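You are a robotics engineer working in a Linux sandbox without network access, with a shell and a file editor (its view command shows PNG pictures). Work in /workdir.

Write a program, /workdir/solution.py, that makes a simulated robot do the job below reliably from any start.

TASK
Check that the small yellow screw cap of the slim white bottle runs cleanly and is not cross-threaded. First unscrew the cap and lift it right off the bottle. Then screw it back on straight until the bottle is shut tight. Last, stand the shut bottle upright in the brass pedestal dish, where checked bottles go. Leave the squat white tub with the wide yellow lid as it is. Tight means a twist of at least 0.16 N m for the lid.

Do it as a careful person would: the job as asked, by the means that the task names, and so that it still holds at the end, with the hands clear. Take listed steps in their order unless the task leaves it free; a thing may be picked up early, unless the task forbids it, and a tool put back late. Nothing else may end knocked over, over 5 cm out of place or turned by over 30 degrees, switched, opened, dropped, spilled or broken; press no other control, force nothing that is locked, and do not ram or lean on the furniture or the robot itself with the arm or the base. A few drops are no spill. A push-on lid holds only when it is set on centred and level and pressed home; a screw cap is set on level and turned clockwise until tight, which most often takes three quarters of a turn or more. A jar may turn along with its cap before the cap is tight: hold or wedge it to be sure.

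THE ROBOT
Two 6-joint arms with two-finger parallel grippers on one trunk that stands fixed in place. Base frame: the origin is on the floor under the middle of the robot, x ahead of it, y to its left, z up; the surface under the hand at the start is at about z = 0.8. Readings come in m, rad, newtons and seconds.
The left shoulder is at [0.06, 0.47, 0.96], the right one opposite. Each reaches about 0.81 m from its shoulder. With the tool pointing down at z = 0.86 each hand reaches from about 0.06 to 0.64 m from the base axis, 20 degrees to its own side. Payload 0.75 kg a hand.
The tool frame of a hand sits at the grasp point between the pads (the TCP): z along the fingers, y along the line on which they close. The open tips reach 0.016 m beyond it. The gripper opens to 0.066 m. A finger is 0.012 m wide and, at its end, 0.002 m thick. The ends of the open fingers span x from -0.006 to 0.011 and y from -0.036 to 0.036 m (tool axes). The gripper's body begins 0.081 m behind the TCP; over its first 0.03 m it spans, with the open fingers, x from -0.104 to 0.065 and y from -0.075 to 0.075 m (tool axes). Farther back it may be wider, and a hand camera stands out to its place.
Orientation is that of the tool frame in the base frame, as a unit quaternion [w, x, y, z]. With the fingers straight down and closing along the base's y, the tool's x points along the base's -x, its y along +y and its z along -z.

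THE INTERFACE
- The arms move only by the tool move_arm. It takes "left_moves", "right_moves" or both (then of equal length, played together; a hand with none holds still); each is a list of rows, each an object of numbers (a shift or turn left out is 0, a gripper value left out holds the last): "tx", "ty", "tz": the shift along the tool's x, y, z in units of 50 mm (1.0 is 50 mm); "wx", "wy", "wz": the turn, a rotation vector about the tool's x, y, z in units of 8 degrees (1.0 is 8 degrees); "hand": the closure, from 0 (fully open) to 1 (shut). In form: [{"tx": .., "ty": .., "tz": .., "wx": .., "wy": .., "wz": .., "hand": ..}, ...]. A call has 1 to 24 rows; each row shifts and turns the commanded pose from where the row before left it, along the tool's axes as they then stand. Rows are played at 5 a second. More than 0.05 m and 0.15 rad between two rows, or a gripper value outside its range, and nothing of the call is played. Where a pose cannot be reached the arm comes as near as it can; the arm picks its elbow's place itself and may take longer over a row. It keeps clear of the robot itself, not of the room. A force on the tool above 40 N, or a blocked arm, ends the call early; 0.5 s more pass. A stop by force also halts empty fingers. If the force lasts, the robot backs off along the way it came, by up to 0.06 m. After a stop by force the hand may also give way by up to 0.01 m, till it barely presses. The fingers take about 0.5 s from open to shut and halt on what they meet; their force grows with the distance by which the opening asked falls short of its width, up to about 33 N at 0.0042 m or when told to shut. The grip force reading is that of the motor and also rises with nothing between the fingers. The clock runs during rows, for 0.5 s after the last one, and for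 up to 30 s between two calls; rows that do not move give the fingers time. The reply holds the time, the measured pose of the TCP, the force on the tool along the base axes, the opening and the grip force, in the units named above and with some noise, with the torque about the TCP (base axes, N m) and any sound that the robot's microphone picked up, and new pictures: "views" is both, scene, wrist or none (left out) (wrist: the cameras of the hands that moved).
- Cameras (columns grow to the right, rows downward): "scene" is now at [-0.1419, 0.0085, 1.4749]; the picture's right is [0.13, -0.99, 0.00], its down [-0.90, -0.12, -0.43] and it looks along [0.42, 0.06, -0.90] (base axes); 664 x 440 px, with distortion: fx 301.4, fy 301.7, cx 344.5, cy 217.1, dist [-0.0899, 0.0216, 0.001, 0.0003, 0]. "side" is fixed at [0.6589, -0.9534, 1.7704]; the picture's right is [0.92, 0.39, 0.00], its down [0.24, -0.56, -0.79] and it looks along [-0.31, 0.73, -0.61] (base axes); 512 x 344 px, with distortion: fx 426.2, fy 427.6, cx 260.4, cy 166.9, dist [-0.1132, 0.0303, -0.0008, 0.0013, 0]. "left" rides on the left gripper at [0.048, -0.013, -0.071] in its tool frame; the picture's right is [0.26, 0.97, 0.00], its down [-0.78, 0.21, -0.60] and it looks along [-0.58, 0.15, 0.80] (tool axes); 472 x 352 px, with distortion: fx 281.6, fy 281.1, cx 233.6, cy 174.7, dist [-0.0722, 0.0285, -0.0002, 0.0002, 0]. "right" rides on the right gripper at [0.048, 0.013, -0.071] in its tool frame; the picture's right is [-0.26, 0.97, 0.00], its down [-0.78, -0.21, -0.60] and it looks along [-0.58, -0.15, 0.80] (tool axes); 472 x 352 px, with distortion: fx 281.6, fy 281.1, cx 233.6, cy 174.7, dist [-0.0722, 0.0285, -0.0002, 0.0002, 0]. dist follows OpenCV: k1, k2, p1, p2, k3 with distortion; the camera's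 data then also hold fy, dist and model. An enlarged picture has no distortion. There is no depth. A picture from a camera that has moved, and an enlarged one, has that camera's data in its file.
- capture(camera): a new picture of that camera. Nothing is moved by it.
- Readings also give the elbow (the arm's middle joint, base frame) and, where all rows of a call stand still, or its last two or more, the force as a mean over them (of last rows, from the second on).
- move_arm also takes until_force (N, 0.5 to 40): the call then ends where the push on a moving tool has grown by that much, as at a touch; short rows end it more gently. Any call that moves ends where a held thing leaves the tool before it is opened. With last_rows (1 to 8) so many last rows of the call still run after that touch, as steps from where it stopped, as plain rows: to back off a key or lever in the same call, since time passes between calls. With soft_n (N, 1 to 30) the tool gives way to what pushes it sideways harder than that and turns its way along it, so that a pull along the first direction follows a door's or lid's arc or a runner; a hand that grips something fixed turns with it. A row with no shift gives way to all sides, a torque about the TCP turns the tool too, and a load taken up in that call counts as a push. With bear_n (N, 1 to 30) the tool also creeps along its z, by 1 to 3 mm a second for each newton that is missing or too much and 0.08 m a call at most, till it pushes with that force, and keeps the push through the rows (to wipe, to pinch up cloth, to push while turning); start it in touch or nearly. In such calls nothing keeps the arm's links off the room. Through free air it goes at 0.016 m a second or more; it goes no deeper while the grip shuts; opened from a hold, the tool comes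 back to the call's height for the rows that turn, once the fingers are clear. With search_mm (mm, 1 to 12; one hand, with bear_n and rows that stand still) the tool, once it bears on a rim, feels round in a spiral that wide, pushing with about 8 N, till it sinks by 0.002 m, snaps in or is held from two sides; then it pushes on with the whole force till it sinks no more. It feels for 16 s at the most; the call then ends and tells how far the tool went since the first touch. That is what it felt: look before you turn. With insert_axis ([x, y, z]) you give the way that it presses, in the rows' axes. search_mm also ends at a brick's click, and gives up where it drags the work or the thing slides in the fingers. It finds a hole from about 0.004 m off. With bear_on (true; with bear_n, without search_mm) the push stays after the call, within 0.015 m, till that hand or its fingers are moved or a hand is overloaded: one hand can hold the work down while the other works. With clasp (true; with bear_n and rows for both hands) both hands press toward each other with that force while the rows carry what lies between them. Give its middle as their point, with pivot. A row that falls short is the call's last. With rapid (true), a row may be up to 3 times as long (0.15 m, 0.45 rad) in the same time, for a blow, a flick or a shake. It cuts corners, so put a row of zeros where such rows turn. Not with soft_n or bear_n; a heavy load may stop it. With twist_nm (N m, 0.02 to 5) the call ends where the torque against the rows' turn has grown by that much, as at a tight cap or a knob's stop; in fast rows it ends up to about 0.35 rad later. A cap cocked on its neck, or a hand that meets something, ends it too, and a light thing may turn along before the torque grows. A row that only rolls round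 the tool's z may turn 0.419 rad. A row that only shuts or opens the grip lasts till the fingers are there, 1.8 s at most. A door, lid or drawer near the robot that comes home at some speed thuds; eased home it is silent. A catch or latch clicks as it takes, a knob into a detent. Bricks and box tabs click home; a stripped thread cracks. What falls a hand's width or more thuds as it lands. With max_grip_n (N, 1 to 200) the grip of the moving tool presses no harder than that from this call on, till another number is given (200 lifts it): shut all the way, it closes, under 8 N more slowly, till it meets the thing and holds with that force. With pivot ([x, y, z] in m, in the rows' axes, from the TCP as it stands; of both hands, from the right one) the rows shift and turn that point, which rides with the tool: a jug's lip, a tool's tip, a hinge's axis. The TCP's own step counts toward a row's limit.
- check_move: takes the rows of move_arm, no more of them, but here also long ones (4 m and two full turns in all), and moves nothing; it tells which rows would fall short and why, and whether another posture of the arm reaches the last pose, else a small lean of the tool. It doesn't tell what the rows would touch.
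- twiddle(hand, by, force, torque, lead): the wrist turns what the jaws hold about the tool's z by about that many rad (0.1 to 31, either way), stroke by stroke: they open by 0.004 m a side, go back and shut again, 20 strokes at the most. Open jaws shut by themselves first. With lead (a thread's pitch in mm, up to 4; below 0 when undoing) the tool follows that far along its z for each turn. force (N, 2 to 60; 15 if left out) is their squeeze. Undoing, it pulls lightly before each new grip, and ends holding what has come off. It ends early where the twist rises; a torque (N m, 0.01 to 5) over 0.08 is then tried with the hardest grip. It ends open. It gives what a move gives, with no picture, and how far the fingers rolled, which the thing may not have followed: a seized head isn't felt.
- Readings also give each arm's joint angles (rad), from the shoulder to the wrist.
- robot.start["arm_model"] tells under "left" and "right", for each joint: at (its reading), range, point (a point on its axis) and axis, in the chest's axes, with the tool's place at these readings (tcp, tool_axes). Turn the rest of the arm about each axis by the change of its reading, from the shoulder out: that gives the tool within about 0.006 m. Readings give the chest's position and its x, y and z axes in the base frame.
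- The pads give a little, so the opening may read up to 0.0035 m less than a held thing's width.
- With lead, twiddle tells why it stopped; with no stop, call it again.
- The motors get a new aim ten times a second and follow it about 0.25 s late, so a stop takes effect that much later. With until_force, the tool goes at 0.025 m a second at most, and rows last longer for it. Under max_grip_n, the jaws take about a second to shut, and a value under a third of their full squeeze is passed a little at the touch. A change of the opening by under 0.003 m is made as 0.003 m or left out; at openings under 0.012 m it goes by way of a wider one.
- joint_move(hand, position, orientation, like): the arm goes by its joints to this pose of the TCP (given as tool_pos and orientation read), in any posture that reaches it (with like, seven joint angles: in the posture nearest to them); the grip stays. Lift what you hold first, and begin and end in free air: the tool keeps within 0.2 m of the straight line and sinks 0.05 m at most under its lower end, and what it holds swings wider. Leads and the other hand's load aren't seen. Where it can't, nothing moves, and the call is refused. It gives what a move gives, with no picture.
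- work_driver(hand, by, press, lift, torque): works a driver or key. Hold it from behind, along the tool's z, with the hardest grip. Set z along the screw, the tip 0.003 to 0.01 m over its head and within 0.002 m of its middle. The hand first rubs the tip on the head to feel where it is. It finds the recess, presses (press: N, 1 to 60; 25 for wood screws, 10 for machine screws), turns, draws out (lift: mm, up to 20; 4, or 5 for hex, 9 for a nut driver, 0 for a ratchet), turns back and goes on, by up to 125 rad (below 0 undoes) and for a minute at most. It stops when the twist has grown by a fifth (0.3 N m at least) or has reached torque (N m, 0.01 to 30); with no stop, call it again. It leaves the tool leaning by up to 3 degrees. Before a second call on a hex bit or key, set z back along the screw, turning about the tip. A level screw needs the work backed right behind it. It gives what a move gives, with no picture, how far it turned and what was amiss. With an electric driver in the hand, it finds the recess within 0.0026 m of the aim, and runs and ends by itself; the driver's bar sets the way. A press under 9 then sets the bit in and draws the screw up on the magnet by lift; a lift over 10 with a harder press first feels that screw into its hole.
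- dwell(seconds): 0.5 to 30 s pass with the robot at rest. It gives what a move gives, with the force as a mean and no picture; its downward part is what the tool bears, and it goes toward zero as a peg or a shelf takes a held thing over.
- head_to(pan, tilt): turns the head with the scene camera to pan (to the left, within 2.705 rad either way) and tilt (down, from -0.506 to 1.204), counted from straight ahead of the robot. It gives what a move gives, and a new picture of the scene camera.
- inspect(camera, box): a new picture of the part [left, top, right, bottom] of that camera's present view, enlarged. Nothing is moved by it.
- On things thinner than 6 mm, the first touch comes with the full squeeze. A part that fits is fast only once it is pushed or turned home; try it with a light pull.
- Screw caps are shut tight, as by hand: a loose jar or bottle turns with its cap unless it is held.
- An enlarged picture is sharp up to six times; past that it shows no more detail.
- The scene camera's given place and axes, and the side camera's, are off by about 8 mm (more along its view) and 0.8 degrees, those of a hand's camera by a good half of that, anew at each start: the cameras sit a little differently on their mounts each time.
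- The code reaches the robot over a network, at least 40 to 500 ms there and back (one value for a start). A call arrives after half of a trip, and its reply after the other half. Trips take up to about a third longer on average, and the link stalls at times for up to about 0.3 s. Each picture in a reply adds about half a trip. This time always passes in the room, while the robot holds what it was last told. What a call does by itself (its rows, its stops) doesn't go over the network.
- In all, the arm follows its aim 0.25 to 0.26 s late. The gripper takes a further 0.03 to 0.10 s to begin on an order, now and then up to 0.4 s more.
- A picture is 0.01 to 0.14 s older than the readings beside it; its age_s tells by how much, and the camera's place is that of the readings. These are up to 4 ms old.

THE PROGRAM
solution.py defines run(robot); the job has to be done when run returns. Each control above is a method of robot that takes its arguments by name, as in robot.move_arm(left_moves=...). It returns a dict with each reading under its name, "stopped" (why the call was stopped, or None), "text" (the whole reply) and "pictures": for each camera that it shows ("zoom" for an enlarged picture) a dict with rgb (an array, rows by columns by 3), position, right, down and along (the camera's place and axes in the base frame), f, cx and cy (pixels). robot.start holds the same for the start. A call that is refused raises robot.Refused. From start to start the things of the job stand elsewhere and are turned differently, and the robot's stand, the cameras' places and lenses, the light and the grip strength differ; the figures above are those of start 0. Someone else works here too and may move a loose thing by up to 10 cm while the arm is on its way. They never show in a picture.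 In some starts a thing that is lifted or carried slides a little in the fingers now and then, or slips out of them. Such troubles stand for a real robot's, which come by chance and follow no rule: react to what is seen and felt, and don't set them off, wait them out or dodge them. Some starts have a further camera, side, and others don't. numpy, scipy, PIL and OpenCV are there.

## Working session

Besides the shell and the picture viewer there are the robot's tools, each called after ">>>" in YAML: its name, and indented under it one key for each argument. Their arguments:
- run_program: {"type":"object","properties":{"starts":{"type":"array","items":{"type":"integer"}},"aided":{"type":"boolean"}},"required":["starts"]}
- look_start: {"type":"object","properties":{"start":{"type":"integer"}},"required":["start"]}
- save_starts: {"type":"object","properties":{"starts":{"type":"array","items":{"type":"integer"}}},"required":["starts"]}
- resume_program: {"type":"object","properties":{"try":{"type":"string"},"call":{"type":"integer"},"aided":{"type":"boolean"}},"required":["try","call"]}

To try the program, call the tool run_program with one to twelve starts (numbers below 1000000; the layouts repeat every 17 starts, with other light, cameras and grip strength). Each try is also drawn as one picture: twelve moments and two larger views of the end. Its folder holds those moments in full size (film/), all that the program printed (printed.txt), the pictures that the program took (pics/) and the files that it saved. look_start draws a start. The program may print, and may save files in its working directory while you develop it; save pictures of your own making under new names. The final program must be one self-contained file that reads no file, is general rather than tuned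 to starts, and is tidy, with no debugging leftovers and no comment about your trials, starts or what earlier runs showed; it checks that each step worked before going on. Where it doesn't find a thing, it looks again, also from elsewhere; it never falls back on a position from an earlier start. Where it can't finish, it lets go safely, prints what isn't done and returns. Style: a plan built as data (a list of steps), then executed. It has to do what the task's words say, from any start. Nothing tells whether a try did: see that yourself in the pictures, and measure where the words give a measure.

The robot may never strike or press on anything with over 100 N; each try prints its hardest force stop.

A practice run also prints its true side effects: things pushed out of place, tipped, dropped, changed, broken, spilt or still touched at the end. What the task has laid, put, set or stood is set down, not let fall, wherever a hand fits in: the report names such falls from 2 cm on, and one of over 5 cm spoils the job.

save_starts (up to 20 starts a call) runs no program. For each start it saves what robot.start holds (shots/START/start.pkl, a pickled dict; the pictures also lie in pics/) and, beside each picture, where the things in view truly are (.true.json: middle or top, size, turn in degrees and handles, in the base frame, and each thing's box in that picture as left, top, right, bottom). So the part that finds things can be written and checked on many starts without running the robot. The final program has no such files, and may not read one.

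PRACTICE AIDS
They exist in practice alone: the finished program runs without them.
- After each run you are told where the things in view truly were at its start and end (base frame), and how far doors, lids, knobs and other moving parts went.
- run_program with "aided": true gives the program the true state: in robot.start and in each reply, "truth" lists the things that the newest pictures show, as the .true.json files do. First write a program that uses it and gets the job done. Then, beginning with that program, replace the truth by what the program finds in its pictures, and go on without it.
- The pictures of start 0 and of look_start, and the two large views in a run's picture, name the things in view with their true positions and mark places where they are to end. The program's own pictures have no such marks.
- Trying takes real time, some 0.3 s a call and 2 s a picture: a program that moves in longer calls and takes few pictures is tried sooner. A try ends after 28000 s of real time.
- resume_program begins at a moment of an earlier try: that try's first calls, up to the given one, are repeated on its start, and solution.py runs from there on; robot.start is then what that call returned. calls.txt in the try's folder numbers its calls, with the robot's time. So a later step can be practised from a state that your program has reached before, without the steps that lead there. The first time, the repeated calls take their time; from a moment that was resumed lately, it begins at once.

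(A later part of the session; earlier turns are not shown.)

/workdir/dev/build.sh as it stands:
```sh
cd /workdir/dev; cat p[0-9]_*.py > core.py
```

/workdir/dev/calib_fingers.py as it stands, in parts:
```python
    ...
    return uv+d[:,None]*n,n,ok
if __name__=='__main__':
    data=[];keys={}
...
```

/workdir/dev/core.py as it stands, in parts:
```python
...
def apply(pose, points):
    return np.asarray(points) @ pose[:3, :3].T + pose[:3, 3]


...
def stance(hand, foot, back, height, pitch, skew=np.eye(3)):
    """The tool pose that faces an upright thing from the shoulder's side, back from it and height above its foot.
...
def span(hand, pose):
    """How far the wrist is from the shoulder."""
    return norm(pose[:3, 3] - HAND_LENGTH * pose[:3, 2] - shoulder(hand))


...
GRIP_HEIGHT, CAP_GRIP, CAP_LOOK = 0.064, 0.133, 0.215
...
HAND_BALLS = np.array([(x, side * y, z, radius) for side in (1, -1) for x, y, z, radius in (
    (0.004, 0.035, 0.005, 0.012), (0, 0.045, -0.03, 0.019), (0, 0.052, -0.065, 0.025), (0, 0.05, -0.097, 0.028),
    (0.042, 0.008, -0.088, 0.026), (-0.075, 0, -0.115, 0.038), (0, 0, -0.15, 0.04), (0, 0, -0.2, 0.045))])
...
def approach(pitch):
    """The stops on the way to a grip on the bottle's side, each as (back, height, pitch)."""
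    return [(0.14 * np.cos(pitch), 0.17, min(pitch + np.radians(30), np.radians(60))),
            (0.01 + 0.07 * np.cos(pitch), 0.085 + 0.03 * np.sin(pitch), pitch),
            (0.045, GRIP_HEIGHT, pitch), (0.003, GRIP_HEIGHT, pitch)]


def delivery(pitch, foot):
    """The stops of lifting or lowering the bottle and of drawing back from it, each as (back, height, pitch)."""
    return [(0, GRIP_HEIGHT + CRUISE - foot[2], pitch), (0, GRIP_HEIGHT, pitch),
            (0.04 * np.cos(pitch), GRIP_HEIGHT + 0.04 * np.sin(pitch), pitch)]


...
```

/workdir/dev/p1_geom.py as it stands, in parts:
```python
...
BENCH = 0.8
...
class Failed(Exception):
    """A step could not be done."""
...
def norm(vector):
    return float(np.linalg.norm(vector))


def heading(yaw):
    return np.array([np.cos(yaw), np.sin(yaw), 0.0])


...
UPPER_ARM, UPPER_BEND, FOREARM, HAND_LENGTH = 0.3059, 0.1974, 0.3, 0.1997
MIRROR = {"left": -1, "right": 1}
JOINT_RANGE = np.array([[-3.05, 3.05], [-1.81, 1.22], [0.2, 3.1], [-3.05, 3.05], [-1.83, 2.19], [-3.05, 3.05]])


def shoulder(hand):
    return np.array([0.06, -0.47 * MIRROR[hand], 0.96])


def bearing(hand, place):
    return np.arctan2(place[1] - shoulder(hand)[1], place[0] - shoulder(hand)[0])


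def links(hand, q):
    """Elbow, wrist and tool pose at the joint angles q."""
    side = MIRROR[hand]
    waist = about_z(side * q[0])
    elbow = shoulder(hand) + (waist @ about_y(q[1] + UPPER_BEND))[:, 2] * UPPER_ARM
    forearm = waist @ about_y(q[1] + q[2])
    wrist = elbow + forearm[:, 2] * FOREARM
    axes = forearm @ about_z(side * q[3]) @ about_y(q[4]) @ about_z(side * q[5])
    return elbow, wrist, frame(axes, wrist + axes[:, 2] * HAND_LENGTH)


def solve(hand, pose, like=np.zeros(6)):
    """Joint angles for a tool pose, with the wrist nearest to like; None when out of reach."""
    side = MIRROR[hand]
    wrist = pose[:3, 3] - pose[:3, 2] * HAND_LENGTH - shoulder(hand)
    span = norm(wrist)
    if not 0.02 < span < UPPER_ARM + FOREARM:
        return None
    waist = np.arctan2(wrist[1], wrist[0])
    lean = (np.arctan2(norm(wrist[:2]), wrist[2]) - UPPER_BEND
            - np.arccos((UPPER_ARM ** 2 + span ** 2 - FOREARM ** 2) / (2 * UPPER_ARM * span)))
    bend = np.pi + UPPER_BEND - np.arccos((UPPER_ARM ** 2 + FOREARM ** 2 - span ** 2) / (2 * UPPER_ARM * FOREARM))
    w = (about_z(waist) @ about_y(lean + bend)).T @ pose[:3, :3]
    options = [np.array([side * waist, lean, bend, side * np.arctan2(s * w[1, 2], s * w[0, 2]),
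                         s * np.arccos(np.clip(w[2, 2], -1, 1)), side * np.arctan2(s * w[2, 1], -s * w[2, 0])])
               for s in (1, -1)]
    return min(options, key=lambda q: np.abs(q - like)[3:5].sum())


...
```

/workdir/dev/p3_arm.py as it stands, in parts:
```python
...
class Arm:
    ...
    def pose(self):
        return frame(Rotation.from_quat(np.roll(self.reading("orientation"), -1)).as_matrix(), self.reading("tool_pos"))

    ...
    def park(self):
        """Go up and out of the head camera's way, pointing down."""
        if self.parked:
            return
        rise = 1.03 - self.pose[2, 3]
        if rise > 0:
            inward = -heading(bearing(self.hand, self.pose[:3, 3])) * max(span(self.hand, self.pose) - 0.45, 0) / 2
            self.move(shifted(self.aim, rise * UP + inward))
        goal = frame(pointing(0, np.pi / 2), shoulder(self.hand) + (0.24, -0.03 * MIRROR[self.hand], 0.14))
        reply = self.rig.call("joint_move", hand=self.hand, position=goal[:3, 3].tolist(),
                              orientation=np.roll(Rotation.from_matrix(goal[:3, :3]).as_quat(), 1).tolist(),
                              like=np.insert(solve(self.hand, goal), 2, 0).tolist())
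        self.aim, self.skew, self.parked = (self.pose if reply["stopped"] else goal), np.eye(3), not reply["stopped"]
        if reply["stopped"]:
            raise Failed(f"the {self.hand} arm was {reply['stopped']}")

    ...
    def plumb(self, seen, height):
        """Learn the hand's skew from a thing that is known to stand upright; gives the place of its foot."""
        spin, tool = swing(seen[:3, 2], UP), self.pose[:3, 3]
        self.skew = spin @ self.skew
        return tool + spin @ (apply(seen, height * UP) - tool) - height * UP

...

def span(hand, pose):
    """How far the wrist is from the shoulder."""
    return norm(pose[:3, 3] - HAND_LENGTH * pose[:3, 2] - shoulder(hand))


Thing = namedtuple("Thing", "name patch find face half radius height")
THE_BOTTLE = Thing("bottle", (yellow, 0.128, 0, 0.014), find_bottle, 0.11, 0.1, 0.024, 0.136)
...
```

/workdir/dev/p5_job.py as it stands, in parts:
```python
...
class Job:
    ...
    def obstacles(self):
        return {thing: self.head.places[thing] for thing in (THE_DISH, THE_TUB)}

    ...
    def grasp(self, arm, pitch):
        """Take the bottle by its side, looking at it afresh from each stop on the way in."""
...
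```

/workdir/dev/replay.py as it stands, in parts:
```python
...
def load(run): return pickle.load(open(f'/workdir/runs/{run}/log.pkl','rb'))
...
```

```bash
cd /workdir/dev && cat p4_plan.py && cat p5_job.py
```

```text
# ---------------------------------------------------------------- choosing hands and places

GRIP_HEIGHT, CAP_GRIP, CAP_LOOK = 0.064, 0.133, 0.215
HOLD_PITCH, CARRY_PITCHES, DOWN = np.radians(15), np.radians([30, 45, 60]), np.pi / 2
HAND_BALLS = np.array([(x, side * y, z, radius) for side in (1, -1) for x, y, z, radius in (
    (0.004, 0.035, 0.005, 0.012), (0, 0.045, -0.03, 0.019), (0, 0.052, -0.065, 0.025), (0, 0.05, -0.097, 0.028),
    (0.042, 0.008, -0.088, 0.026), (-0.075, 0, -0.115, 0.038), (0, 0, -0.15, 0.04), (0, 0, -0.2, 0.045))])
CRUISE = BENCH + 0.1
MOVING_COST = 2.0


def approach(pitch):
    """The stops on the way to a grip on the bottle's side, each as (back, height, pitch)."""
    return [(0.14 * np.cos(pitch), 0.17, min(pitch + np.radians(30), np.radians(60))),
            (0.01 + 0.07 * np.cos(pitch), 0.085 + 0.03 * np.sin(pitch), pitch),
            (0.045, GRIP_HEIGHT, pitch), (0.003, GRIP_HEIGHT, pitch)]


def delivery(pitch, foot):
    """The stops of lifting or lowering the bottle and of drawing back from it, each as (back, height, pitch)."""
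    return [(0, GRIP_HEIGHT + CRUISE - foot[2], pitch), (0, GRIP_HEIGHT, pitch),
            (0.04 * np.cos(pitch), GRIP_HEIGHT + 0.04 * np.sin(pitch), pitch)]


def squeeze(room, least, ample):
    """A cost that is nothing with ample room, 2 at the least room, and endless below that."""
    return np.inf if room < least else 2 * max((ample - room) / (ample - least), 0) ** 2


def awkwardness(hand, foot, stops, obstacles):
    """How near these stops come to the ends of the arm's reach and to the obstacles."""
    poses = [stance(hand, foot, *stop) for stop in stops]
    spans = [span(hand, pose) for pose in poses]
    ahead = min((pose[:3, 3] - HAND_LENGTH * pose[:3, 2] - shoulder(hand)) @ heading(bearing(hand, foot)) for pose in poses)
    cost = squeeze(-max(spans), -0.588, -0.555) + squeeze(min(spans), 0.14, 0.22) + squeeze(ahead, 0.06, 0.12)
    balls = np.concatenate([apply(pose, HAND_BALLS[:, :3]) for pose in poses])
    for thing, place in obstacles.items():
        beside = np.maximum(np.hypot(*(balls - place)[:, :2].T) - thing.radius, 0)
        above = np.maximum(balls[:, 2] - BENCH - thing.height, 0)
        cost += squeeze((np.hypot(beside, above) - np.tile(HAND_BALLS[:, 3], len(poses))).min(), 0.004, 0.03)
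    return cost


def best_roles(foot, obstacles):
    """(cost, holding hand, cap hand) for working the cap where the bottle stands."""
    return min((awkwardness(holder, foot, approach(HOLD_PITCH), obstacles)
                + awkwardness(capper, foot, [(0, CAP_LOOK, DOWN)], {})
                + squeeze(abs(bearing(holder, foot) - bearing(capper, foot)), 1.2, 1.5), holder, capper)
               for holder, capper in (HANDS, HANDS[::-1]))


def best_carrier(foot, target, obstacles):
    """(cost, hand, pitch) for taking the bottle from foot to target."""
    return min((awkwardness(hand, foot, approach(pitch) + delivery(pitch, foot), obstacles)
                + awkwardness(hand, target, delivery(pitch, target), obstacles), hand, pitch)
               for hand in HANDS for pitch in CARRY_PITCHES)


def better_place(foot, obstacles, front, cost_at):
    """A free place to move the bottle to for the sake of cost_at(place), or None if it had best stay.

    Only the strip between the bench's front edge and the things themselves is taken to be free.
    """
    depth = np.median([place[0] for place in (foot, *obstacles.values())])
    best, least = None, cost_at(foot)
    for x in np.arange(front + 0.055, max(depth + 0.01, front + 0.1), 0.02):
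        for y in np.arange(-0.35, 0.36, 0.02):
            place = np.array([x, y, BENCH])
            cost = MOVING_COST + 2 * norm(place - foot) + sum(
                squeeze(norm(place - other) - thing.radius, 0.05, 0.09) for thing, other in obstacles.items())
            if cost < least:
                cost += cost_at(place)
            if cost < least:
                cost += best_carrier(foot, place, obstacles)[0]
            if cost < least:
                best, least = place, cost
    if least == np.inf:
        raise Failed("there is no place where the hands can get at the bottle")
    return best


# ---------------------------------------------------------------- the job

ROLL_END, LEAD = 2.8, 0.003 / (2 * np.pi)
SNUG, TIGHT = 0.13, 0.29
PROBES = [(0, 0)] * 2 + [(radius * np.cos(angle), radius * np.sin(angle)) for radius, count in ((0.0008, 5), (0.0017, 9))
                         for angle in np.arange(count) * 4 * np.pi / count]


class Job:
    """The steps of the job and what they hand on to each other."""

    def __init__(self, robot):
        self.rig = Rig(robot)
        self.head = Head(self.rig)
        self.arms = {hand: Arm(self.rig, hand) for hand in HANDS}
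        self.holder = self.capper = None
        self.foot = None
        self.shut_height = None

    @property
    def bottle(self):
        return self.head.places[THE_BOTTLE]

    @property
    def dish(self):
        return self.head.places[THE_DISH] + DISH_FLOOR * UP

    @property
    def obstacles(self):
        return {thing: self.head.places[thing] for thing in (THE_DISH, THE_TUB)}

    def get_ready(self):
        for arm in self.arms.values():
            arm.move(shifted(arm.aim, max(1.1 - arm.aim[2, 3], 0) * UP))
        for arm in self.arms.values():
            arm.park()
            arm.calibrate()

    # -- handling the bottle

    def grasp(self, arm, pitch):
        """Take the bottle by its side, looking at it afresh from each stop on the way in."""
        foot = self.bottle
        *looks, last = approach(pitch)
        for stop, (half, within, tilt) in zip(looks, ((0.13, 0.04, 0.06), (0.085, 0.01, 0.025), (0.085, 0.005, 0.015))):
            arm.reach(stance(arm.hand, foot, *stop, arm.skew))
            first = stop is looks[0]
            if first and self.head.moved(THINGS):
                raise Changed("something on the bench has been moved")
            seen = find_bottle(arm.look(foot + 0.07 * UP, half), frame(origin=foot), within, tilt)
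            if seen is not None and norm(seen[:3, 3] - foot) < within * 1.5 + 0.012:
                foot = arm.plumb(seen, GRIP_HEIGHT)
            elif first or self.head.moved([THE_BOTTLE]):
                raise Changed("the bottle is not where it stood")
            self.head.correct((foot - self.bottle) * (1, 1, 0))
        arm.reach(stance(arm.hand, foot, *last, arm.skew), within=0.002, stride=0.01)
        arm.grip(0, force=8)
        arm.move(arm.resting(0.15))
        arm.grip(0)
        if not 0.042 < arm.width < 0.051:
            raise Changed("the fingers did not close on the bottle")
        self.holder, self.foot = arm, foot

    def release(self, arm):
        """Open a hand, draw it back from what it held and park it."""
        arm.move(arm.resting())
        arm.grip(OPEN)
        arm.reach(shifted(arm.pose, -0.045 * arm.true_pose[:3, 2]), stride=0.01, tries=1)
        arm.park()
        self.holder = None if arm is self.holder else self.holder

    def carry_to(self, place, **options):
        """Move the held bottle's foot to a place, turning it with the arm."""
        arm = self.holder
        spin = about_z(bearing(arm.hand, place) - bearing(arm.hand, self.foot))
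        self.hold = frame(spin, place) @ frame(origin=-self.foot) @ self.hold
        self.foot = place
        arm.reach(self.hold, **options)
        if arm.width < 0.04:
            raise Failed("the bottle has slipped out of the hand")

    def touch_down(self, floor):
        """Lower the held bottle in small steps until something bears it."""
        arm = self.holder
        self.carry_to(np.append(self.foot[:2], floor + 0.012), within=0.003, stride=0.01, tries=1)
        start, lags = arm.pose, []
        while len(lags) < 2 or lags[-1] < min(lags) + 0.005:
            if len(lags) == 14:
                raise Failed("nothing bears the bottle where it should stand")
            arm.move(shifted(arm.aim, -0.003 * UP), rest=2)
            lags.append(arm.pose[2, 3] - arm.aim[2, 3])
        sunk = (arm.pose[2, 3] - self.hold[2, 3]) * UP
        self.foot, self.hold = self.foot + sunk, shifted(self.hold, sunk)
        arm.move(arm.resting(0.15))

    def off_centre(self, height):
        """How far the held bottle is from the middle of the dish, given the height of its foot."""
        self.head.spot(THE_DISH)
        seen = self.head.see(THE_BOTTLE, np.append(self.foot[:2], height))
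        if seen is None:
            return None
        self.head.correct((self.foot - seen[:3, 3]) * (1, 1, 0))
        return (self.dish - self.foot) * (1, 1, 0)

    def pick_up(self, target):
        cost, hand, pitch = best_carrier(self.bottle, target, self.obstacles)
        self.grasp(self.arms[hand], pitch)
        self.hold, self.sag = self.holder.pose, self.foot[2] - BENCH
        self.carry_to(np.append(self.foot[:2], CRUISE + self.sag), stride=0.012)

    def make_room(self, cost_at):
        """Survey the bench, and stand the bottle elsewhere if that makes what comes next much easier."""
        self.head.survey()
        front = bench_front(self.head.wide, min(place[0] for place in self.head.places.values()))
        place = better_place(self.bottle, self.obstacles, front, cost_at)
        if place is not None:
            self.pick_up(place)
            self.carry_to(np.append(place[:2], CRUISE + self.sag))
            self.touch_down(BENCH + self.sag)
            self.head.places[THE_BOTTLE] = place
            self.release(self.holder)
            self.head.survey()

    def hold_bottle(self):
        self.make_room(lambda place: best_roles(place, self.obstacles)[0]
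                       + min(best_carrier(place, self.dish, self.obstacles)[0], MOVING_COST + 2))
        cost, holder, capper = best_roles(self.bottle, self.obstacles)
        if cost == np.inf:
            raise Changed("the hands cannot both get at the bottle")
        self.capper = self.arms[capper]
        self.grasp(self.arms[holder], HOLD_PITCH)

    def stand_in_dish(self):
        self.make_room(lambda place: best_carrier(place, self.dish, self.obstacles)[0])
        self.pick_up(self.dish)
        self.head.spot(THE_DISH)
        for height in (CRUISE, CRUISE, BENCH + DISH_FLOOR + 0.02):
            self.carry_to(np.append(self.dish[:2], height + self.sag), within=0.002)
            self.off_centre(height)
        for _ in range(3):
            self.carry_to(np.append(self.dish[:2], self.dish[2] + 0.02 + self.sag), within=0.002)
            self.touch_down(self.dish[2] + self.sag)
            off = self.off_centre(self.dish[2])
            if off is None or norm(off) < 0.004:
                break
        self.release(self.holder)
        self.head.spot(THE_DISH)
        seen = self.head.see(THE_BOTTLE, self.dish)
        if seen is None or norm(seen[:3, 3] - self.dish) > 0.015:
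            raise Failed("the bottle is not seen standing in the dish")

    # -- handling the cap

    def above(self, height, roll):
        """The cap hand's pose on the bottle's axis."""
        return stance(self.capper.hand, self.axis, 0, height, DOWN, self.capper.skew) @ frame(about_z(roll))

    def roll_to(self, roll):
        arm = self.capper
        half = (roll - self.roll) / 2
        for _ in range(2):
            arm.move(arm.aim @ frame(about_z(half)))

    @property
    def roll(self):
        """How far the cap hand's wrist is turned clockwise from its middle."""
        return self.capper.joints[5] * MIRROR[self.capper.hand]

    def take_cap(self, roll, heights):
        """Line the cap hand up with the bottle, looking from each height on the way down, and grip the cap."""
        arm = self.capper
        self.roll_to(roll)
        for height in heights:
            arm.reach(self.above(height, roll), within=0.0015, stride=0.01, tries=2)
            seen = find_bottle(arm.look(self.axis + 0.1 * UP, 0.03 + (height - 0.09) / 2), frame(origin=self.axis),
                               0.03, 0.05)
            if seen is None:
                raise Failed("the cap hand does not see the bottle")
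            self.axis = arm.plumb(seen, CAP_MIDDLE)
        arm.reach(self.above(CAP_GRIP, roll), within=0.0008, stride=0.006)
        arm.move(arm.resting())
        arm.grip(0)
        if not 0.024 < arm.width < 0.03:
            raise Failed("the fingers did not close on the cap")

    def regrip(self, roll):
        self.capper.move(self.capper.resting())
        self.capper.grip(0.042)
        self.take_cap(roll, [CAP_GRIP + 0.004])

    def spin(self, angle, share=0.5, rise=0.0):
        """Turn the cap clockwise by an angle, following its thread and leaning up or down by share and rise."""
        arm = self.capper
        arm.move(shifted(arm.resting(share) @ frame(about_z(angle)), (rise - LEAD * angle) * UP))

    def unscrew(self):
        arm = self.capper
        self.axis = np.append(self.bottle[:2], BENCH)
        arm.grip(0.046)
        arm.move(shifted(self.above(CAP_LOOK + 0.04, 0), -0.06 * heading(bearing(arm.hand, self.axis))), stride=0.03)
        self.take_cap(ROLL_END, [CAP_LOOK, 0.165, 0.145])
        self.shut_height, cap_height = self.axis[2], self.axis[2] - arm.pose[2, 3]
        for _ in range(6):
            self.spin(-0.5)
        for _ in range(4):
            self.regrip(ROLL_END)
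            start = arm.pose[2, 3] - self.holder.pose[2, 3]
            while self.roll > 0.2 - ROLL_END:
                self.spin(-min(0.5, self.roll + ROLL_END), share=1, rise=0.0015)
            if arm.pose[2, 3] - self.holder.pose[2, 3] - start > 0.006:
                return
        raise Failed("the cap does not come loose")

    def sight_neck(self):
        """The cap hand's pose that would set the cap's rim on the middle of the neck."""
        arm = self.capper
        tool = arm.true_pose
        view = arm.look((tool[:3, 3] + self.axis + 0.115 * UP) / 2, 0.055)
        guess = frame(swing(UP, -tool[:3, 2]), tool[:3, 3] + CAP_GRIP * tool[:3, 2])
        cap, (cap_share,) = fit(view, CAP, guess, apply(guess, CAP.middle), 0.003, (0.03, 0.03, 1e-4))
        bottle, (body, mouth) = fit(view, OPEN_BOTTLE, frame(origin=self.axis), self.axis + NECK_TOP * UP, 0.003,
                                    (0.015, 0.015, 1e-4))
        if arm.width < 0.02 or cap_share < 0.4:
            raise Failed("the cap is no longer in the hand")
        if body < 0.35 or mouth < 0.35:
            raise Failed("the open neck is not to be seen")
        self.axis = apply(bottle, NECK_TOP * UP) - NECK_TOP * UP
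        return shifted(arm.pose, apply(bottle, NECK_TOP * UP) - apply(cap, CAP_RIM * UP))

    def lift_cap(self):
        arm = self.capper
        self.axis[2] = self.shut_height
        for height in (0.155, 0.2):
            arm.reach(frame(arm.pose[:3, :3], np.append(arm.pose[:2, 3], self.axis[2] + height)), stride=0.005, tries=1)
        self.on_neck = self.sight_neck()
        if arm.pose[2, 3] - self.on_neck[2, 3] < 0.03:
            raise Failed("the cap is not clear of the bottle")

    def probe(self, goal):
        """Lower the cap gently through goal; tells whether it went over the neck or stopped on its rim."""
        arm = self.capper
        arm.move(arm.aim_for(shifted(goal, 0.015 * UP)))
        arm.move(arm.aim_for(shifted(goal, 0.009 * UP)), rest=2)
        lag = arm.pose[:3, 3] - arm.aim[:3, 3]
        for height in (0.006, 0.0035, 0.0015, -0.0045):
            arm.move(frame(arm.aim[:3, :3], goal[:3, 3] + height * UP - lag), rest=3)
            lag = (lag + arm.pose[:3, 3] - arm.aim[:3, 3]) / 2
        return arm.pose[2, 3] < goal[2, 3] - 0.0025

    def seat_cap(self):
        arm = self.capper
        arm.reach(shifted(self.on_neck, 0.02 * UP), within=0.002, stride=0.01, tries=2)
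        self.on_neck = self.sight_neck()
        if not any(self.probe(shifted(self.on_neck, (*offset, 0))) for offset in PROBES):
            raise Failed("the cap does not go over the neck")
        for _ in range(8):
            before = arm.pose[2, 3]
            arm.move(shifted(arm.resting(0), -0.004 * UP), rest=2)
            if before - arm.pose[2, 3] < 0.0005:
                break
        if self.on_neck[2, 3] - arm.pose[2, 3] < 0.008:
            raise Failed("the cap does not go down to its thread")

    def tighten(self):
        arm = self.capper
        turned = firm = 0
        while firm < 2:
            if turned > 20:
                raise Failed("the cap turns but does not get tight")
            if self.roll > ROLL_END - 0.05:
                self.regrip(-ROLL_END / 2)
            before = self.roll
            self.spin(0.15 if arm.twist < SNUG else 0.06, share=0, rise=-0.002)
            turned += self.roll - before
            firm = firm + 1 if arm.twist > TIGHT else 0
        if turned < 2.5 or self.on_neck[2, 3] - arm.pose[2, 3] < NECK_TOP - CAP_RIM - 0.0025:
            raise Failed("the cap binds before it is down")

    def clear_hands(self):
        self.release(self.capper)
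        self.release(self.holder)

    def back_off(self):
        for arm in self.arms.values():
            if not arm.parked:
                self.release(arm)


Step = namedtuple("Step", "name action tries")
PLAN = [
    Step("get the hands and their cameras ready", Job.get_ready, 1),
    Step("take hold of the bottle", Job.hold_bottle, 5),
    Step("unscrew the cap", Job.unscrew, 1),
    Step("lift the cap right off", Job.lift_cap, 1),
    Step("set the cap back on straight", Job.seat_cap, 1),
    Step("screw the cap tight", Job.tighten, 1),
    Step("let go of the cap and the bottle", Job.clear_hands, 1),
    Step("stand the bottle in the dish", Job.stand_in_dish, 5),
]


def carry_out(job, step):
    for tries_left in reversed(range(step.tries)):
        try:
            return step.action(job)
        except Changed as change:
            if not tries_left:
                raise
            print(f"{change}; trying again to {step.name}")
            job.back_off()


def run(robot):
    job = Job(robot)
    for index, step in enumerate(PLAN):
        try:
            carry_out(job, step)
        except Failed as failure:
            print(f"Stopped: {failure}. Not done: " + "; ".join(step.name for step in PLAN[index:]) + ".")
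            return
    print("Done: the cap was off, is back on tight, and the bottle stands in the dish.")
```

```bash
cd /workdir/dev && cat devrun.py spy.py show.py dbg.py; cat /tmp/f.py; cat ../solution.py
```

```text
"""dev only: runs core with tracing"""
import core as C, numpy as np, functools, traceback
from spy import *
def mm(v): return np.round(np.array(v)*1e3,1)
def install(S):
    def wrap(owner,name,after=None,before=None):
        f=getattr(owner,name)
        @functools.wraps(f)
        def g(*a,**k):
            if before: before(*a,**k)
            r=f(*a,**k)
            if after: after(r,*a,**k)
            return r
        setattr(owner,name,g); return g
    def afit(r,view,shape,guess,*a,**k):
        nm=[n for n in('BOTTLE','OPEN_BOTTLE','CAP','DISH','TUB') if getattr(C,n) is shape]
        S.log[-1].setdefault('fits',[]).append((nm and nm[0],view.pose.copy(),guess,r[0],r[1]))
        if nm: P('      fit',len(S.log),S.log[-1]['kw'].get('camera'),nm[0],'d',mm(C.apply(r[0],shape.middle)-C.apply(guess,shape.middle)),'at',mm(r[0][:3,3]),'tilt',np.round(np.degrees(r[0][:2,2]),1),np.round(r[1],2))
    wrap(C,'fit',afit)
    wrap(C,'find_mount',lambda r,v,w:P('  mount',None if r is None else mm((r-v.pose)[:3,3])))
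    wrap(C,'better_place',lambda r,*a:P('  place',r,'front',a[2]))
    wrap(C.Arm,'reach',lambda r,arm,goal,*a,**k:S.st(arm,'  reach '+str(mm(arm.pose[:3,3]-goal[:3,3]))))
    wrap(C.Arm,'grip',lambda r,arm,w,*a,**k:S.st(arm,'  grip') if w==0 else None)
    wrap(C.Arm,'plumb',lambda r,arm,*a:P('  plumb',mm(r),'skew',np.round(np.degrees(C.turn_of(arm.skew)),1)))
    wrap(C.Head,'spot',lambda r,h,t:P('  spot',t.name,r,h.places.get(t),'offset',mm(h.offset)))
    wrap(C.Job,'grasp',before=lambda j,arm,p:P('GRASP',arm.hand,round(np.degrees(p))))
    wrap(C.Job,'spin',lambda r,j,*a,**k:S.st(j.capper,'    spin'))
    wrap(C.Job,'probe',lambda r,j,g:S.st(j.capper,f'  probe {r} {mm(j.capper.pose[:3,3]-g[:3,3])}'))
    wrap(C.Job,'sight_neck',lambda r,j:P('  neck',mm(r[:3,3])))
    wrap(C.Job,'touch_down',lambda r,j,f:S.st(j.holder,f'  touch {mm(j.foot[2]-f)}'))
    wrap(C.Job,'off_centre',lambda r,j,h:P('  off',None if r is None else mm(r),'true',S.T.get('dish') and mm(np.array(S.T['dish']['centre'])-S.T['bottle']['centre'])))
    wrap(C.Job,'release',lambda r,j,arm:S.st(arm,'  released'))
    wrap(C,'carry_out',before=lambda j,s:P('STEP',len(S.log),s.name,S.last['time']))
def run(robot):
    S=Spy(robot); install(S)
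    C.print=lambda *a:(P('PRINT',*a),print(*a))
    try: C.run(S)
    except Exception: P(traceback.format_exc()); raise
    finally: S.save()
"""dev only: wraps robot, logs every call"""
import numpy as np, pickle, time
np.set_printoptions(precision=4,suppress=True,linewidth=200)
_f=None
def P(*a):
    global _f
    if _f is None: _f=open('out.txt','w')
    print(*a,file=_f,flush=True)
def truth(r,name):
    for t in r.get('truth') or []:
        if name in t['name'] and 'centre' in t and (name!='lid' or t['size'][0]<.04) and not t['name'].startswith('goal'): return t
class Spy:
    def __init__(s,robot):
        s._r=robot; s.start=robot.start; s.Refused=robot.Refused; s.log=[]; s.tag=''; s.last=robot.start; s.T={}
        s._t(robot.start)
    def _t(s,r):
        for n in ('bottle','lid','dish'):
            t=truth(r,n)
            if t: s.T[n]=t
    def __getattr__(s,name):
        f=getattr(s._r,name)
        def g(**kw):
            r=f(**kw); s._t(r)
            if 'left_tool_pos' in r: s.last=r
            s.log.append(dict(call=name,kw=kw,tag=s.tag,r=r,last={k:v for k,v in s.last.items() if k!='pictures'},T=dict(s.T)))
            x=[l for l in r['text'].split('\n') if l and not any(l.startswith(k) for k in('left_','right_','time','chest','head','left joints','right joints'))]
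            if x and name not in('inspect','capture'): P('     >>',len(s.log),name,x)
            return r
        return g
    def save(s): pickle.dump(s.log,open('log.pkl','wb'))
    def st(s,arm,tag=''):
        f=lambda t: t and (t['centre'],t['yaw'],t['tilt'])
        P(len(s.log),tag,arm.hand[0],'t',s.last['time'],'p',arm.pose[:3,3],'dp',np.round((arm.pose[:3,3]-arm.aim[:3,3])*1e3,1),'q6 %.3f'%arm.joints[5],'F',arm.reading('ft_force'),'tw %.2f'%arm.twist,'w',arm.width,arm.reading('grasp_force'),'B',f(s.T.get('bottle')),'C',f(s.T.get('lid')))
import sys; sys.path.insert(0,'/workdir/dev')
from replay import *
from lib0 import mont
run,tags,cols,h=sys.argv[1],sys.argv[2].split(','),int(sys.argv[3]),int(sys.argv[4])
log=load(run); ims=[];names=[]
for i,l in enumerate(log):
    if (l['tag'] in tags or str(i+1) in tags or tags==['all']) and (l['call']=='inspect' or str(i+1) in tags):
        for p in l['r']['pictures'].values(): ims.append(p['rgb']); names.append(f"{i+1} {l['kw'].get('camera')}")
mont(ims,cols,h,names=names); print(len(ims))
import numpy as np, cv2, pickle, core as C
from lib0 import load, mont, meas, truth, rq
np.set_printoptions(precision=4,suppress=True,linewidth=190)
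def overlay(v,shape,pose,im=None,col=None):
    im=v.rgb.copy() if im is None else im
    for k,(X,n,e) in enumerate(shape.outline(v,pose)):
        for p in v.project(C.apply(pose,X)):
            cv2.circle(im,tuple(int(round(a*16)) for a in p),18,col or [(0,255,0),(0,200,255),(255,0,255),(255,0,0)][k%4],-1,cv2.LINE_AA,4)
    return im
import sys,json,time; sys.path.insert(0,'/workdir/dev')
from dbg import *
for s in range(17):
    T=json.load(open(f'/workdir/shots/{s}/pics/000_scene.true.json'))['things']
    g=lambda k:np.r_[[t for t in T if k in t['name'] and 'centre' in t][0]['centre'][:2],.8]
    b,d,t=g('bottle'),g('dish'),g('jar'); ob={C.THE_DISH:d,C.THE_TUB:t}; tgt=d+[0,0,.056]; t0=time.time()
    cost=lambda p:C.best_roles(p,ob)[0]+min(C.best_carrier(p,tgt,ob)[0],4)
    p=C.better_place(b,ob,t[0]-(.15 if s in(2,15) else .115),cost); w=b if p is None else p
    f=lambda c:(round(float(c[0]),2),c[1],c[2] if isinstance(c[2],str) else round(np.degrees(c[2])))
    print(s,b[:2],f(C.best_roles(b,ob)),'->',p,p is not None and f(C.best_carrier(b,p,ob)),f(C.best_roles(w,ob)),f(C.best_carrier(w,tgt,ob)),round(time.time()-t0,1))
import sys; sys.path.insert(0,'/workdir/dev')
from devrun import run
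```

```bash
cd /workdir/dev && sh build.sh && cat > /tmp/g.py <<'E'
import sys,json,time; sys.path.insert(0,'/workdir/dev')
from dbg import *
def lay(s):
    T=json.load(open(f'/workdir/shots/{s}/pics/000_scene.true.json'))['things']
    g=lambda k:np.r_[[t for t in T if k in t['name'] and 'centre' in t][0]['centre'][:2],.8]
    return g('bottle'),g('dish'),g('jar')
def detail(hand,foot,stops,ob):
    poses=[C.stance(hand,foot,*s) for s in stops]
    sp=[C.span(hand,p) for p in poses]
    out=[np.round(sp,3)]
    for th,pl in ob.items():
        ds=[]
        for p in poses:
            b=C.apply(p,C.HAND_BALLS[:,:3])
            d=np.hypot(np.maximum(np.hypot(*(b-pl)[:,:2].T)-th.radius,0),np.maximum(b[:,2]-.8-th.height,0))-C.HAND_BALLS[:,3]
            ds.append((round(d.min()*1e3),int(d.argmin()%8)))
        out.append((th.name,ds))
    return out
if __name__=='__main__':
  b,d,t=lay(6); ob={C.THE_DISH:d,C.THE_TUB:t}
  for h in C.HANDS:
    for p in np.radians([15,30,45,60,70]):
        print(h,round(np.degrees(p)),detail(h,b,C.approach(p)+C.delivery(p,b),ob))
E
python3 /tmp/g.py
```

```text
left 15 [array([0.429, 0.408, 0.442, 0.484, 0.488, 0.487, 0.448]), ('dish', [(74, 0), (-3, 0), (-23, 2), (-23, 2), (46, 4), (-23, 2), (-16, 1)]), ('tub', [(319, 0), (248, 0), (218, 0), (184, 0), (209, 0), (182, 0), (213, 0)])]
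left 30 [array([0.492, 0.436, 0.46 , 0.502, 0.516, 0.505, 0.471]), ('dish', [(73, 0), (3, 0), (-19, 1), (-13, 1), (70, 4), (-11, 1), (-1, 0)]), ('tub', [(308, 0), (244, 0), (219, 0), (185, 0), (209, 0), (183, 0), (212, 0)])]
left 45 [array([0.513, 0.485, 0.494, 0.536, 0.556, 0.539, 0.514]), ('dish', [(73, 0), (9, 0), (-13, 1), (-8, 1), (74, 0), (-6, 1), (4, 0)]), ('tub', [(290, 0), (237, 0), (221, 0), (186, 0), (210, 0), (184, 0), (209, 0)])]
left 60 [array([0.54 , 0.547, 0.539, 0.58 , 0.605, 0.583, 0.569]), ('dish', [(73, 0), (14, 0), (-8, 0), (-2, 1), (73, 0), (0, 1), (11, 0)]), ('tub', [(266, 0), (228, 0), (222, 0), (188, 0), (211, 0), (185, 0), (205, 0)])]
left 70 [array([0.561, 0.593, 0.572, 0.614, 0.639, 0.617, 0.61 ]), ('dish', [(73, 0), (18, 0), (-9, 0), (3, 1), (73, 0), (5, 1), (16, 0)]), ('tub', [(249, 0), (220, 0), (221, 1), (186, 1), (212, 0), (183, 1), (201, 0)])]
right 15 [array([0.258, 0.216, 0.252, 0.293, 0.298, 0.296, 0.257]), ('dish', [(77, 0), (-3, 0), (-23, 2), (-23, 2), (48, 4), (-23, 2), (-16, 1)]), ('tub', [(130, 0), (57, 3), (57, 3), (65, 7), (139, 4), (65, 7), (66, 3)])]
right 30 [array([0.322, 0.246, 0.268, 0.31 , 0.33 , 0.313, 0.279]), ('dish', [(75, 0), (3, 0), (-19, 1), (-14, 1), (72, 4), (-12, 1), (0, 0)]), ('tub', [(136, 0), (81, 4), (75, 3), (102, 7), (154, 4), (103, 7), (92, 4)])]
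right 45 [array([0.34 , 0.298, 0.303, 0.345, 0.374, 0.348, 0.325]), ('dish', [(73, 0), (9, 0), (-13, 1), (-9, 1), (73, 0), (-7, 1), (4, 0)]), ('tub', [(148, 0), (106, 4), (91, 4), (118, 4), (174, 4), (120, 4), (113, 4)])]
right 60 [array([0.365, 0.363, 0.35 , 0.391, 0.425, 0.394, 0.383]), ('dish', [(73, 0), (14, 0), (-8, 1), (-3, 1), (73, 0), (-1, 1), (10, 0)]), ('tub', [(167, 0), (136, 4), (107, 4), (134, 4), (197, 4), (136, 4), (141, 4)])]
right 70 [array([0.384, 0.409, 0.384, 0.425, 0.459, 0.428, 0.424]), ('dish', [(73, 0), (18, 0), (-6, 0), (1, 1), (73, 0), (3, 1), (15, 0)]), ('tub', [(180, 4), (157, 4), (120, 4), (147, 4), (212, 4), (150, 4), (161, 4)])]
```

View /workdir/shots/6/pics/000_scene.png

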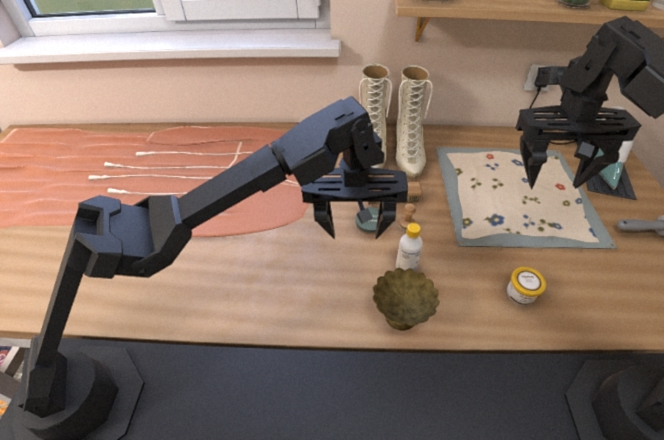

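```bash
cd /workdir/dev && cat > p4_plan.py <<'E'


# ---------------------------------------------------------------- choosing hands and places

CAP_GRIP, CAP_LOOK, DOWN = 0.133, 0.215, np.pi / 2
CRUISE = BENCH + 0.1
MOVING_COST = 2.0
BODY_WIDTH, CAP_WIDTH = 0.0465, 0.027
Grip = namedtuple("Grip", "pitch height width cost")
HOLD = Grip(np.radians(15), 0.064, BODY_WIDTH, 0)
CARRY_GRIPS = [Grip(np.radians(pitch), height, width, cost) for pitch in (30, 45, 60)
               for height, width, cost in ((0.064, BODY_WIDTH, 0), (0.129, CAP_WIDTH, 1.5))]
HAND_BALLS = np.array([(x, side * y, z, radius) for side in (1, -1) for x, y, z, radius in (
    (0.004, 0.035, 0.005, 0.012), (0, 0.045, -0.03, 0.019), (0, 0.052, -0.065, 0.025), (0, 0.05, -0.097, 0.028),
    (0.042, 0.008, -0.088, 0.026), (-0.075, 0, -0.115, 0.038), (0, 0, -0.15, 0.04), (0, 0, -0.2, 0.045))])


def approach(grip):
    """The stops on the way to a grip from the side, each as (back, height, pitch)."""
    pitch, height = grip.pitch, grip.height
    return [(0.14 * np.cos(pitch), 0.17, min(pitch + np.radians(30), np.radians(60))),
            (0.01 + 0.07 * np.cos(pitch), max(height, 0.085 + 0.03 * np.sin(pitch)), pitch),
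            (0.045, height, pitch), (0.002, height, pitch)]


def delivery(grip, foot):
    """The stops of lifting or lowering the bottle and of drawing back from it, each as (back, height, pitch)."""
    pitch, height = grip.pitch, grip.height
    return [(0, height + CRUISE - foot[2], pitch), (0, height, pitch),
            (0.04 * np.cos(pitch), height + 0.04 * np.sin(pitch), pitch)]


def squeeze(room, least, ample):
    """A cost that is nothing with ample room, 2 at the least room, and endless below that."""
    return np.inf if room < least else 2 * max((ample - room) / (ample - least), 0) ** 2


def awkwardness(hand, foot, stops, obstacles):
    """How near these stops come to the ends of the arm's reach and to the obstacles."""
    poses = [stance(hand, foot, *stop) for stop in stops]
    spans = [norm(wrist_of(hand, pose)) for pose in poses]
    ahead = min(wrist_of(hand, pose) @ heading(bearing(hand, foot)) for pose in poses)
    cost = squeeze(-max(spans), -0.588, -0.555) + squeeze(min(spans), 0.14, 0.22) + squeeze(ahead, 0.06, 0.12)
    balls = np.concatenate([apply(pose, HAND_BALLS[:, :3]) for pose in poses])
    for thing, place in obstacles.items():
        beside = np.maximum(np.hypot(*(balls - place)[:, :2].T) - thing.radius, 0)
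        above = np.maximum(balls[:, 2] - BENCH - thing.height, 0)
        cost += squeeze((np.hypot(beside, above) - np.tile(HAND_BALLS[:, 3], len(poses))).min(), 0.004, 0.03)
    return cost


def best_roles(foot, obstacles):
    """(cost, holding hand, cap hand) for working the cap where the bottle stands."""
    return min((awkwardness(holder, foot, approach(HOLD), obstacles)
                + awkwardness(capper, foot, [(0, CAP_LOOK, DOWN)], {})
                + squeeze(abs(bearing(holder, foot) - bearing(capper, foot)), 1.2, 1.5), holder, capper)
               for holder, capper in (HANDS, HANDS[::-1]))


def pick_costs(foot, obstacles):
    """For each hand and grip, the cost of picking the bottle up where it stands."""
    return {(hand, grip): grip.cost + awkwardness(hand, foot, approach(grip) + delivery(grip, foot), obstacles)
            for hand in HANDS for grip in CARRY_GRIPS}


def best_carrier(picks, target, obstacles):
    """(cost, hand, grip) for taking the bottle to target, given the costs of picking it up."""
    return min((cost if cost == np.inf else cost + awkwardness(hand, target, delivery(grip, target), obstacles),
                hand, grip) for (hand, grip), cost in picks.items())


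def better_place(foot, obstacles, front, cost_at):
    """A free place to move the bottle to for the sake of cost_at(place), or None if it had best stay.

    Only the strip between the bench's front edge and the things themselves is taken to be free.
    """
    depth = np.median([place[0] for place in (foot, *obstacles.values())])
    places = [np.array([x, y, BENCH]) for x in np.arange(front + 0.055, max(depth + 0.01, front + 0.1), 0.02)
              for y in np.arange(-0.35, 0.36, 0.02)]
    picks = pick_costs(foot, obstacles)
    best, least = None, cost_at(foot)
    for place in sorted(places, key=lambda place: norm(place - foot)):
        cost = MOVING_COST + 2 * norm(place - foot) + sum(
            squeeze(norm(place - other) - thing.radius, 0.05, 0.09) for thing, other in obstacles.items())
        if cost < least:
            cost += best_carrier(picks, place, obstacles)[0]
        if cost < least:
            cost += cost_at(place)
        if cost < least:
            best, least = place, cost
    if least == np.inf:
        raise Failed("there is no place where the hands can get at the bottle")
    return best
E
python3 - <<'E'
import re
p='/workdir/dev/p1_geom.py'; s=open(p).read()
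s=s.replace('''JOINT_RANGE = np.array([[-3.05, 3.05], [-1.81, 1.22], [0.2, 3.1], [-3.05, 3.05], [-1.83, 2.19], [-3.05, 3.05]])
''','')
s=s.replace('''def links(hand, q):''','''def wrist_of(hand, pose):
    """Where the wrist lies from the shoulder at a tool pose."""
    return pose[:3, 3] - HAND_LENGTH * pose[:3, 2] - shoulder(hand)


def links(hand, q):''')
s=s.replace("wrist = pose[:3, 3] - pose[:3, 2] * HAND_LENGTH - shoulder(hand)","wrist = wrist_of(hand, pose)")
open(p,'w').write(s)
p='/workdir/dev/p3_arm.py'; s=open(p).read()
s=s.replace('''def span(hand, pose):
    """How far the wrist is from the shoulder."""
    return norm(pose[:3, 3] - HAND_LENGTH * pose[:3, 2] - shoulder(hand))


''','')
s=s.replace("span(self.hand, self.pose)","norm(wrist_of(self.hand, self.pose))")
open(p,'w').write(s)
p='/workdir/dev/p5_job.py'; s=open(p).read()
s=s.replace("def grasp(self, arm, pitch):","def grasp(self, arm, grip):").replace("*looks, last = approach(pitch)","*looks, last = approach(grip)")
s=s.replace("arm.plumb(seen, GRIP_HEIGHT)","arm.plumb(seen, grip.height)").replace("if not 0.042 < arm.width < 0.051:","if abs(arm.width - grip.width) > 0.004:")
s=s.replace("self.holder, self.foot = arm, foot","self.holder, self.foot, self.grip = arm, foot, grip").replace("if arm.width < 0.04:","if arm.width < self.grip.width - 0.006:")
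s=s.replace('''        cost, hand, pitch = best_carrier(self.bottle, target, self.obstacles)
        self.grasp(self.arms[hand], pitch)''','''        _, hand, grip = self.carrier(self.bottle, target)
        self.grasp(self.arms[hand], grip)''')
s=s.replace('''    def pick_up(self, target):''','''    def carrier(self, foot, target):
        return best_carrier(pick_costs(foot, self.obstacles), target, self.obstacles)

    def pick_up(self, target):''')
s=s.replace("best_carrier(place, self.dish, self.obstacles)","self.carrier(place, self.dish)").replace("HOLD_PITCH","HOLD")
open(p,'w').write(s)
p='/workdir/dev/devrun.py'; s=open(p).read()
s=s.replace("round(np.degrees(p))","round(np.degrees(p.pitch)),p.height")
open(p,'w').write(s)
E
sh build.sh
cat > /tmp/f.py <<'E'
import sys,json,time; sys.path.insert(0,'/workdir/dev'); sys.path.insert(0,'/tmp')
from dbg import *
from g import lay
def plan(b,d,t,front):
    ob={C.THE_DISH:d,C.THE_TUB:t}; tgt=d+[0,0,.056]; t0=time.time()
    car=lambda p,q:C.best_carrier(C.pick_costs(p,ob),q,ob)
    cost=lambda p:C.best_roles(p,ob)[0]+min(car(p,tgt)[0],4)
    p=C.better_place(b,ob,front,cost); w=b if p is None else p
    f=lambda c:(round(float(c[0]),2),c[1],c[2] if isinstance(c[2],str) else (round(np.degrees(c[2].pitch)),c[2].height))
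    p2=C.better_place(w,ob,front,lambda p:car(p,tgt)[0])
    return (b[:2],f(C.best_roles(b,ob)),'->',p,p is not None and f(car(b,p)),f(C.best_roles(w,ob)),p2,f(car(w if p2 is None else p2,tgt)),round(time.time()-t0,1))
if __name__=='__main__':
  for s in range(17):
    b,d,t=lay(s)
    print(s,*plan(b,d,t,t[0]-(.15 if s in(2,15) else .115)))
E
python3 /tmp/f.py
```

```text
0 [0.286 0.172] (0.0, 'right', 'left') -> None False (0.0, 'right', 'left') None (0.79, 'left', (60, 0.064)) 0.0
1 [0.438 0.106] (1.47, 'right', 'left') -> None False (1.47, 'right', 'left') None (0.47, 'left', (60, 0.064)) 0.0
2 [ 0.506 -0.161] (inf, 'left', 'right') -> [ 0.32 -0.19  0.8 ] (0.0, 'right', (60, 0.064)) (0.0, 'left', 'right') None (0.14, 'left', (30, 0.064)) 0.4
3 [ 0.443 -0.145] (0.12, 'left', 'right') -> None False (0.12, 'left', 'right') None (0.29, 'left', (30, 0.064)) 0.0
4 [ 0.323 -0.201] (0.29, 'left', 'right') -> None False (0.29, 'left', 'right') None (0.16, 'left', (30, 0.064)) 0.0
5 [ 0.339 -0.235] (inf, 'left', 'right') -> [0.32 0.09 0.8 ] (0.0, 'right', (60, 0.064)) (0.1, 'right', 'left') None (0.14, 'left', (30, 0.064)) 0.4
6 [ 0.396 -0.119] (inf, 'left', 'right') -> [0.27 0.21 0.8 ] (1.67, 'right', (30, 0.129)) (0.96, 'right', 'left') None (0.14, 'right', (30, 0.064)) 0.5
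7 [0.352 0.109] (0.0, 'right', 'left') -> None False (0.0, 'right', 'left') None (0.16, 'left', (60, 0.064)) 0.0
8 [ 0.429 -0.064] (inf, 'left', 'right') -> [ 0.34 -0.07  0.8 ] (0.0, 'left', (30, 0.064)) (0.0, 'left', 'right') None (0.16, 'left', (60, 0.064)) 0.3
9 [ 0.319 -0.052] (0.0, 'left', 'right') -> None False (0.0, 'left', 'right') None (0.16, 'left', (60, 0.064)) 0.0Traceback (most recent call last):
  File "/tmp/f.py", line 15, in <module>
    print(s,*plan(b,d,t,t[0]-(.15 if s in(2,15) else .115)))
             ~~~~^^^^^^^^^^^^^^^^^^^^^^^^^^^^^^^^^^^^^^^^^^
  File "/tmp/f.py", line 8, in plan
    p=C.better_place(b,ob,front,cost); w=b if p is None else p
  File "/workdir/dev/core.py", line 817, in better_place
    raise Failed("there is no place where the hands can get at the bottle")
core.Failed: there is no place where the hands can get at the bottle
```

```bash
cd /workdir/dev && cat > /tmp/h.py <<'E'
import sys; sys.path.insert(0,'/tmp')
from g import *
b,d,t=lay(int(sys.argv[1])); ob={C.THE_DISH:d,C.THE_TUB:t}
for h in C.HANDS:
    for g in [C.HOLD]+C.CARRY_GRIPS:
        print(h,round(np.degrees(g.pitch)),g.height,round(C.awkwardness(h,b,C.approach(g)+C.delivery(g,b),ob),2),detail(h,b,C.approach(g)+C.delivery(g,b),ob))
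        tg=d+[0,0,.056]
        print('     dish',round(C.awkwardness(h,tg,C.delivery(g,tg),ob),2))
E
python3 /tmp/h.py 10 | cut -c1-260
```

```text
Traceback (most recent call last):
  File "/tmp/h.py", line 6, in <module>
    print(h,round(np.degrees(g.pitch)),g.height,round(C.awkwardness(h,b,C.approach(g)+C.delivery(g,b),ob),2),detail(h,b,C.approach(g)+C.delivery(g,b),ob))
                                                                                                             ~~~~~~^^^^^^^^^^^^^^^^^^^^^^^^^^^^^^^^^^^^^^
  File "/tmp/g.py", line 9, in detail
    sp=[C.span(hand,p) for p in poses]
        ^^^^^^
AttributeError: module 'core' has no attribute 'span'
```

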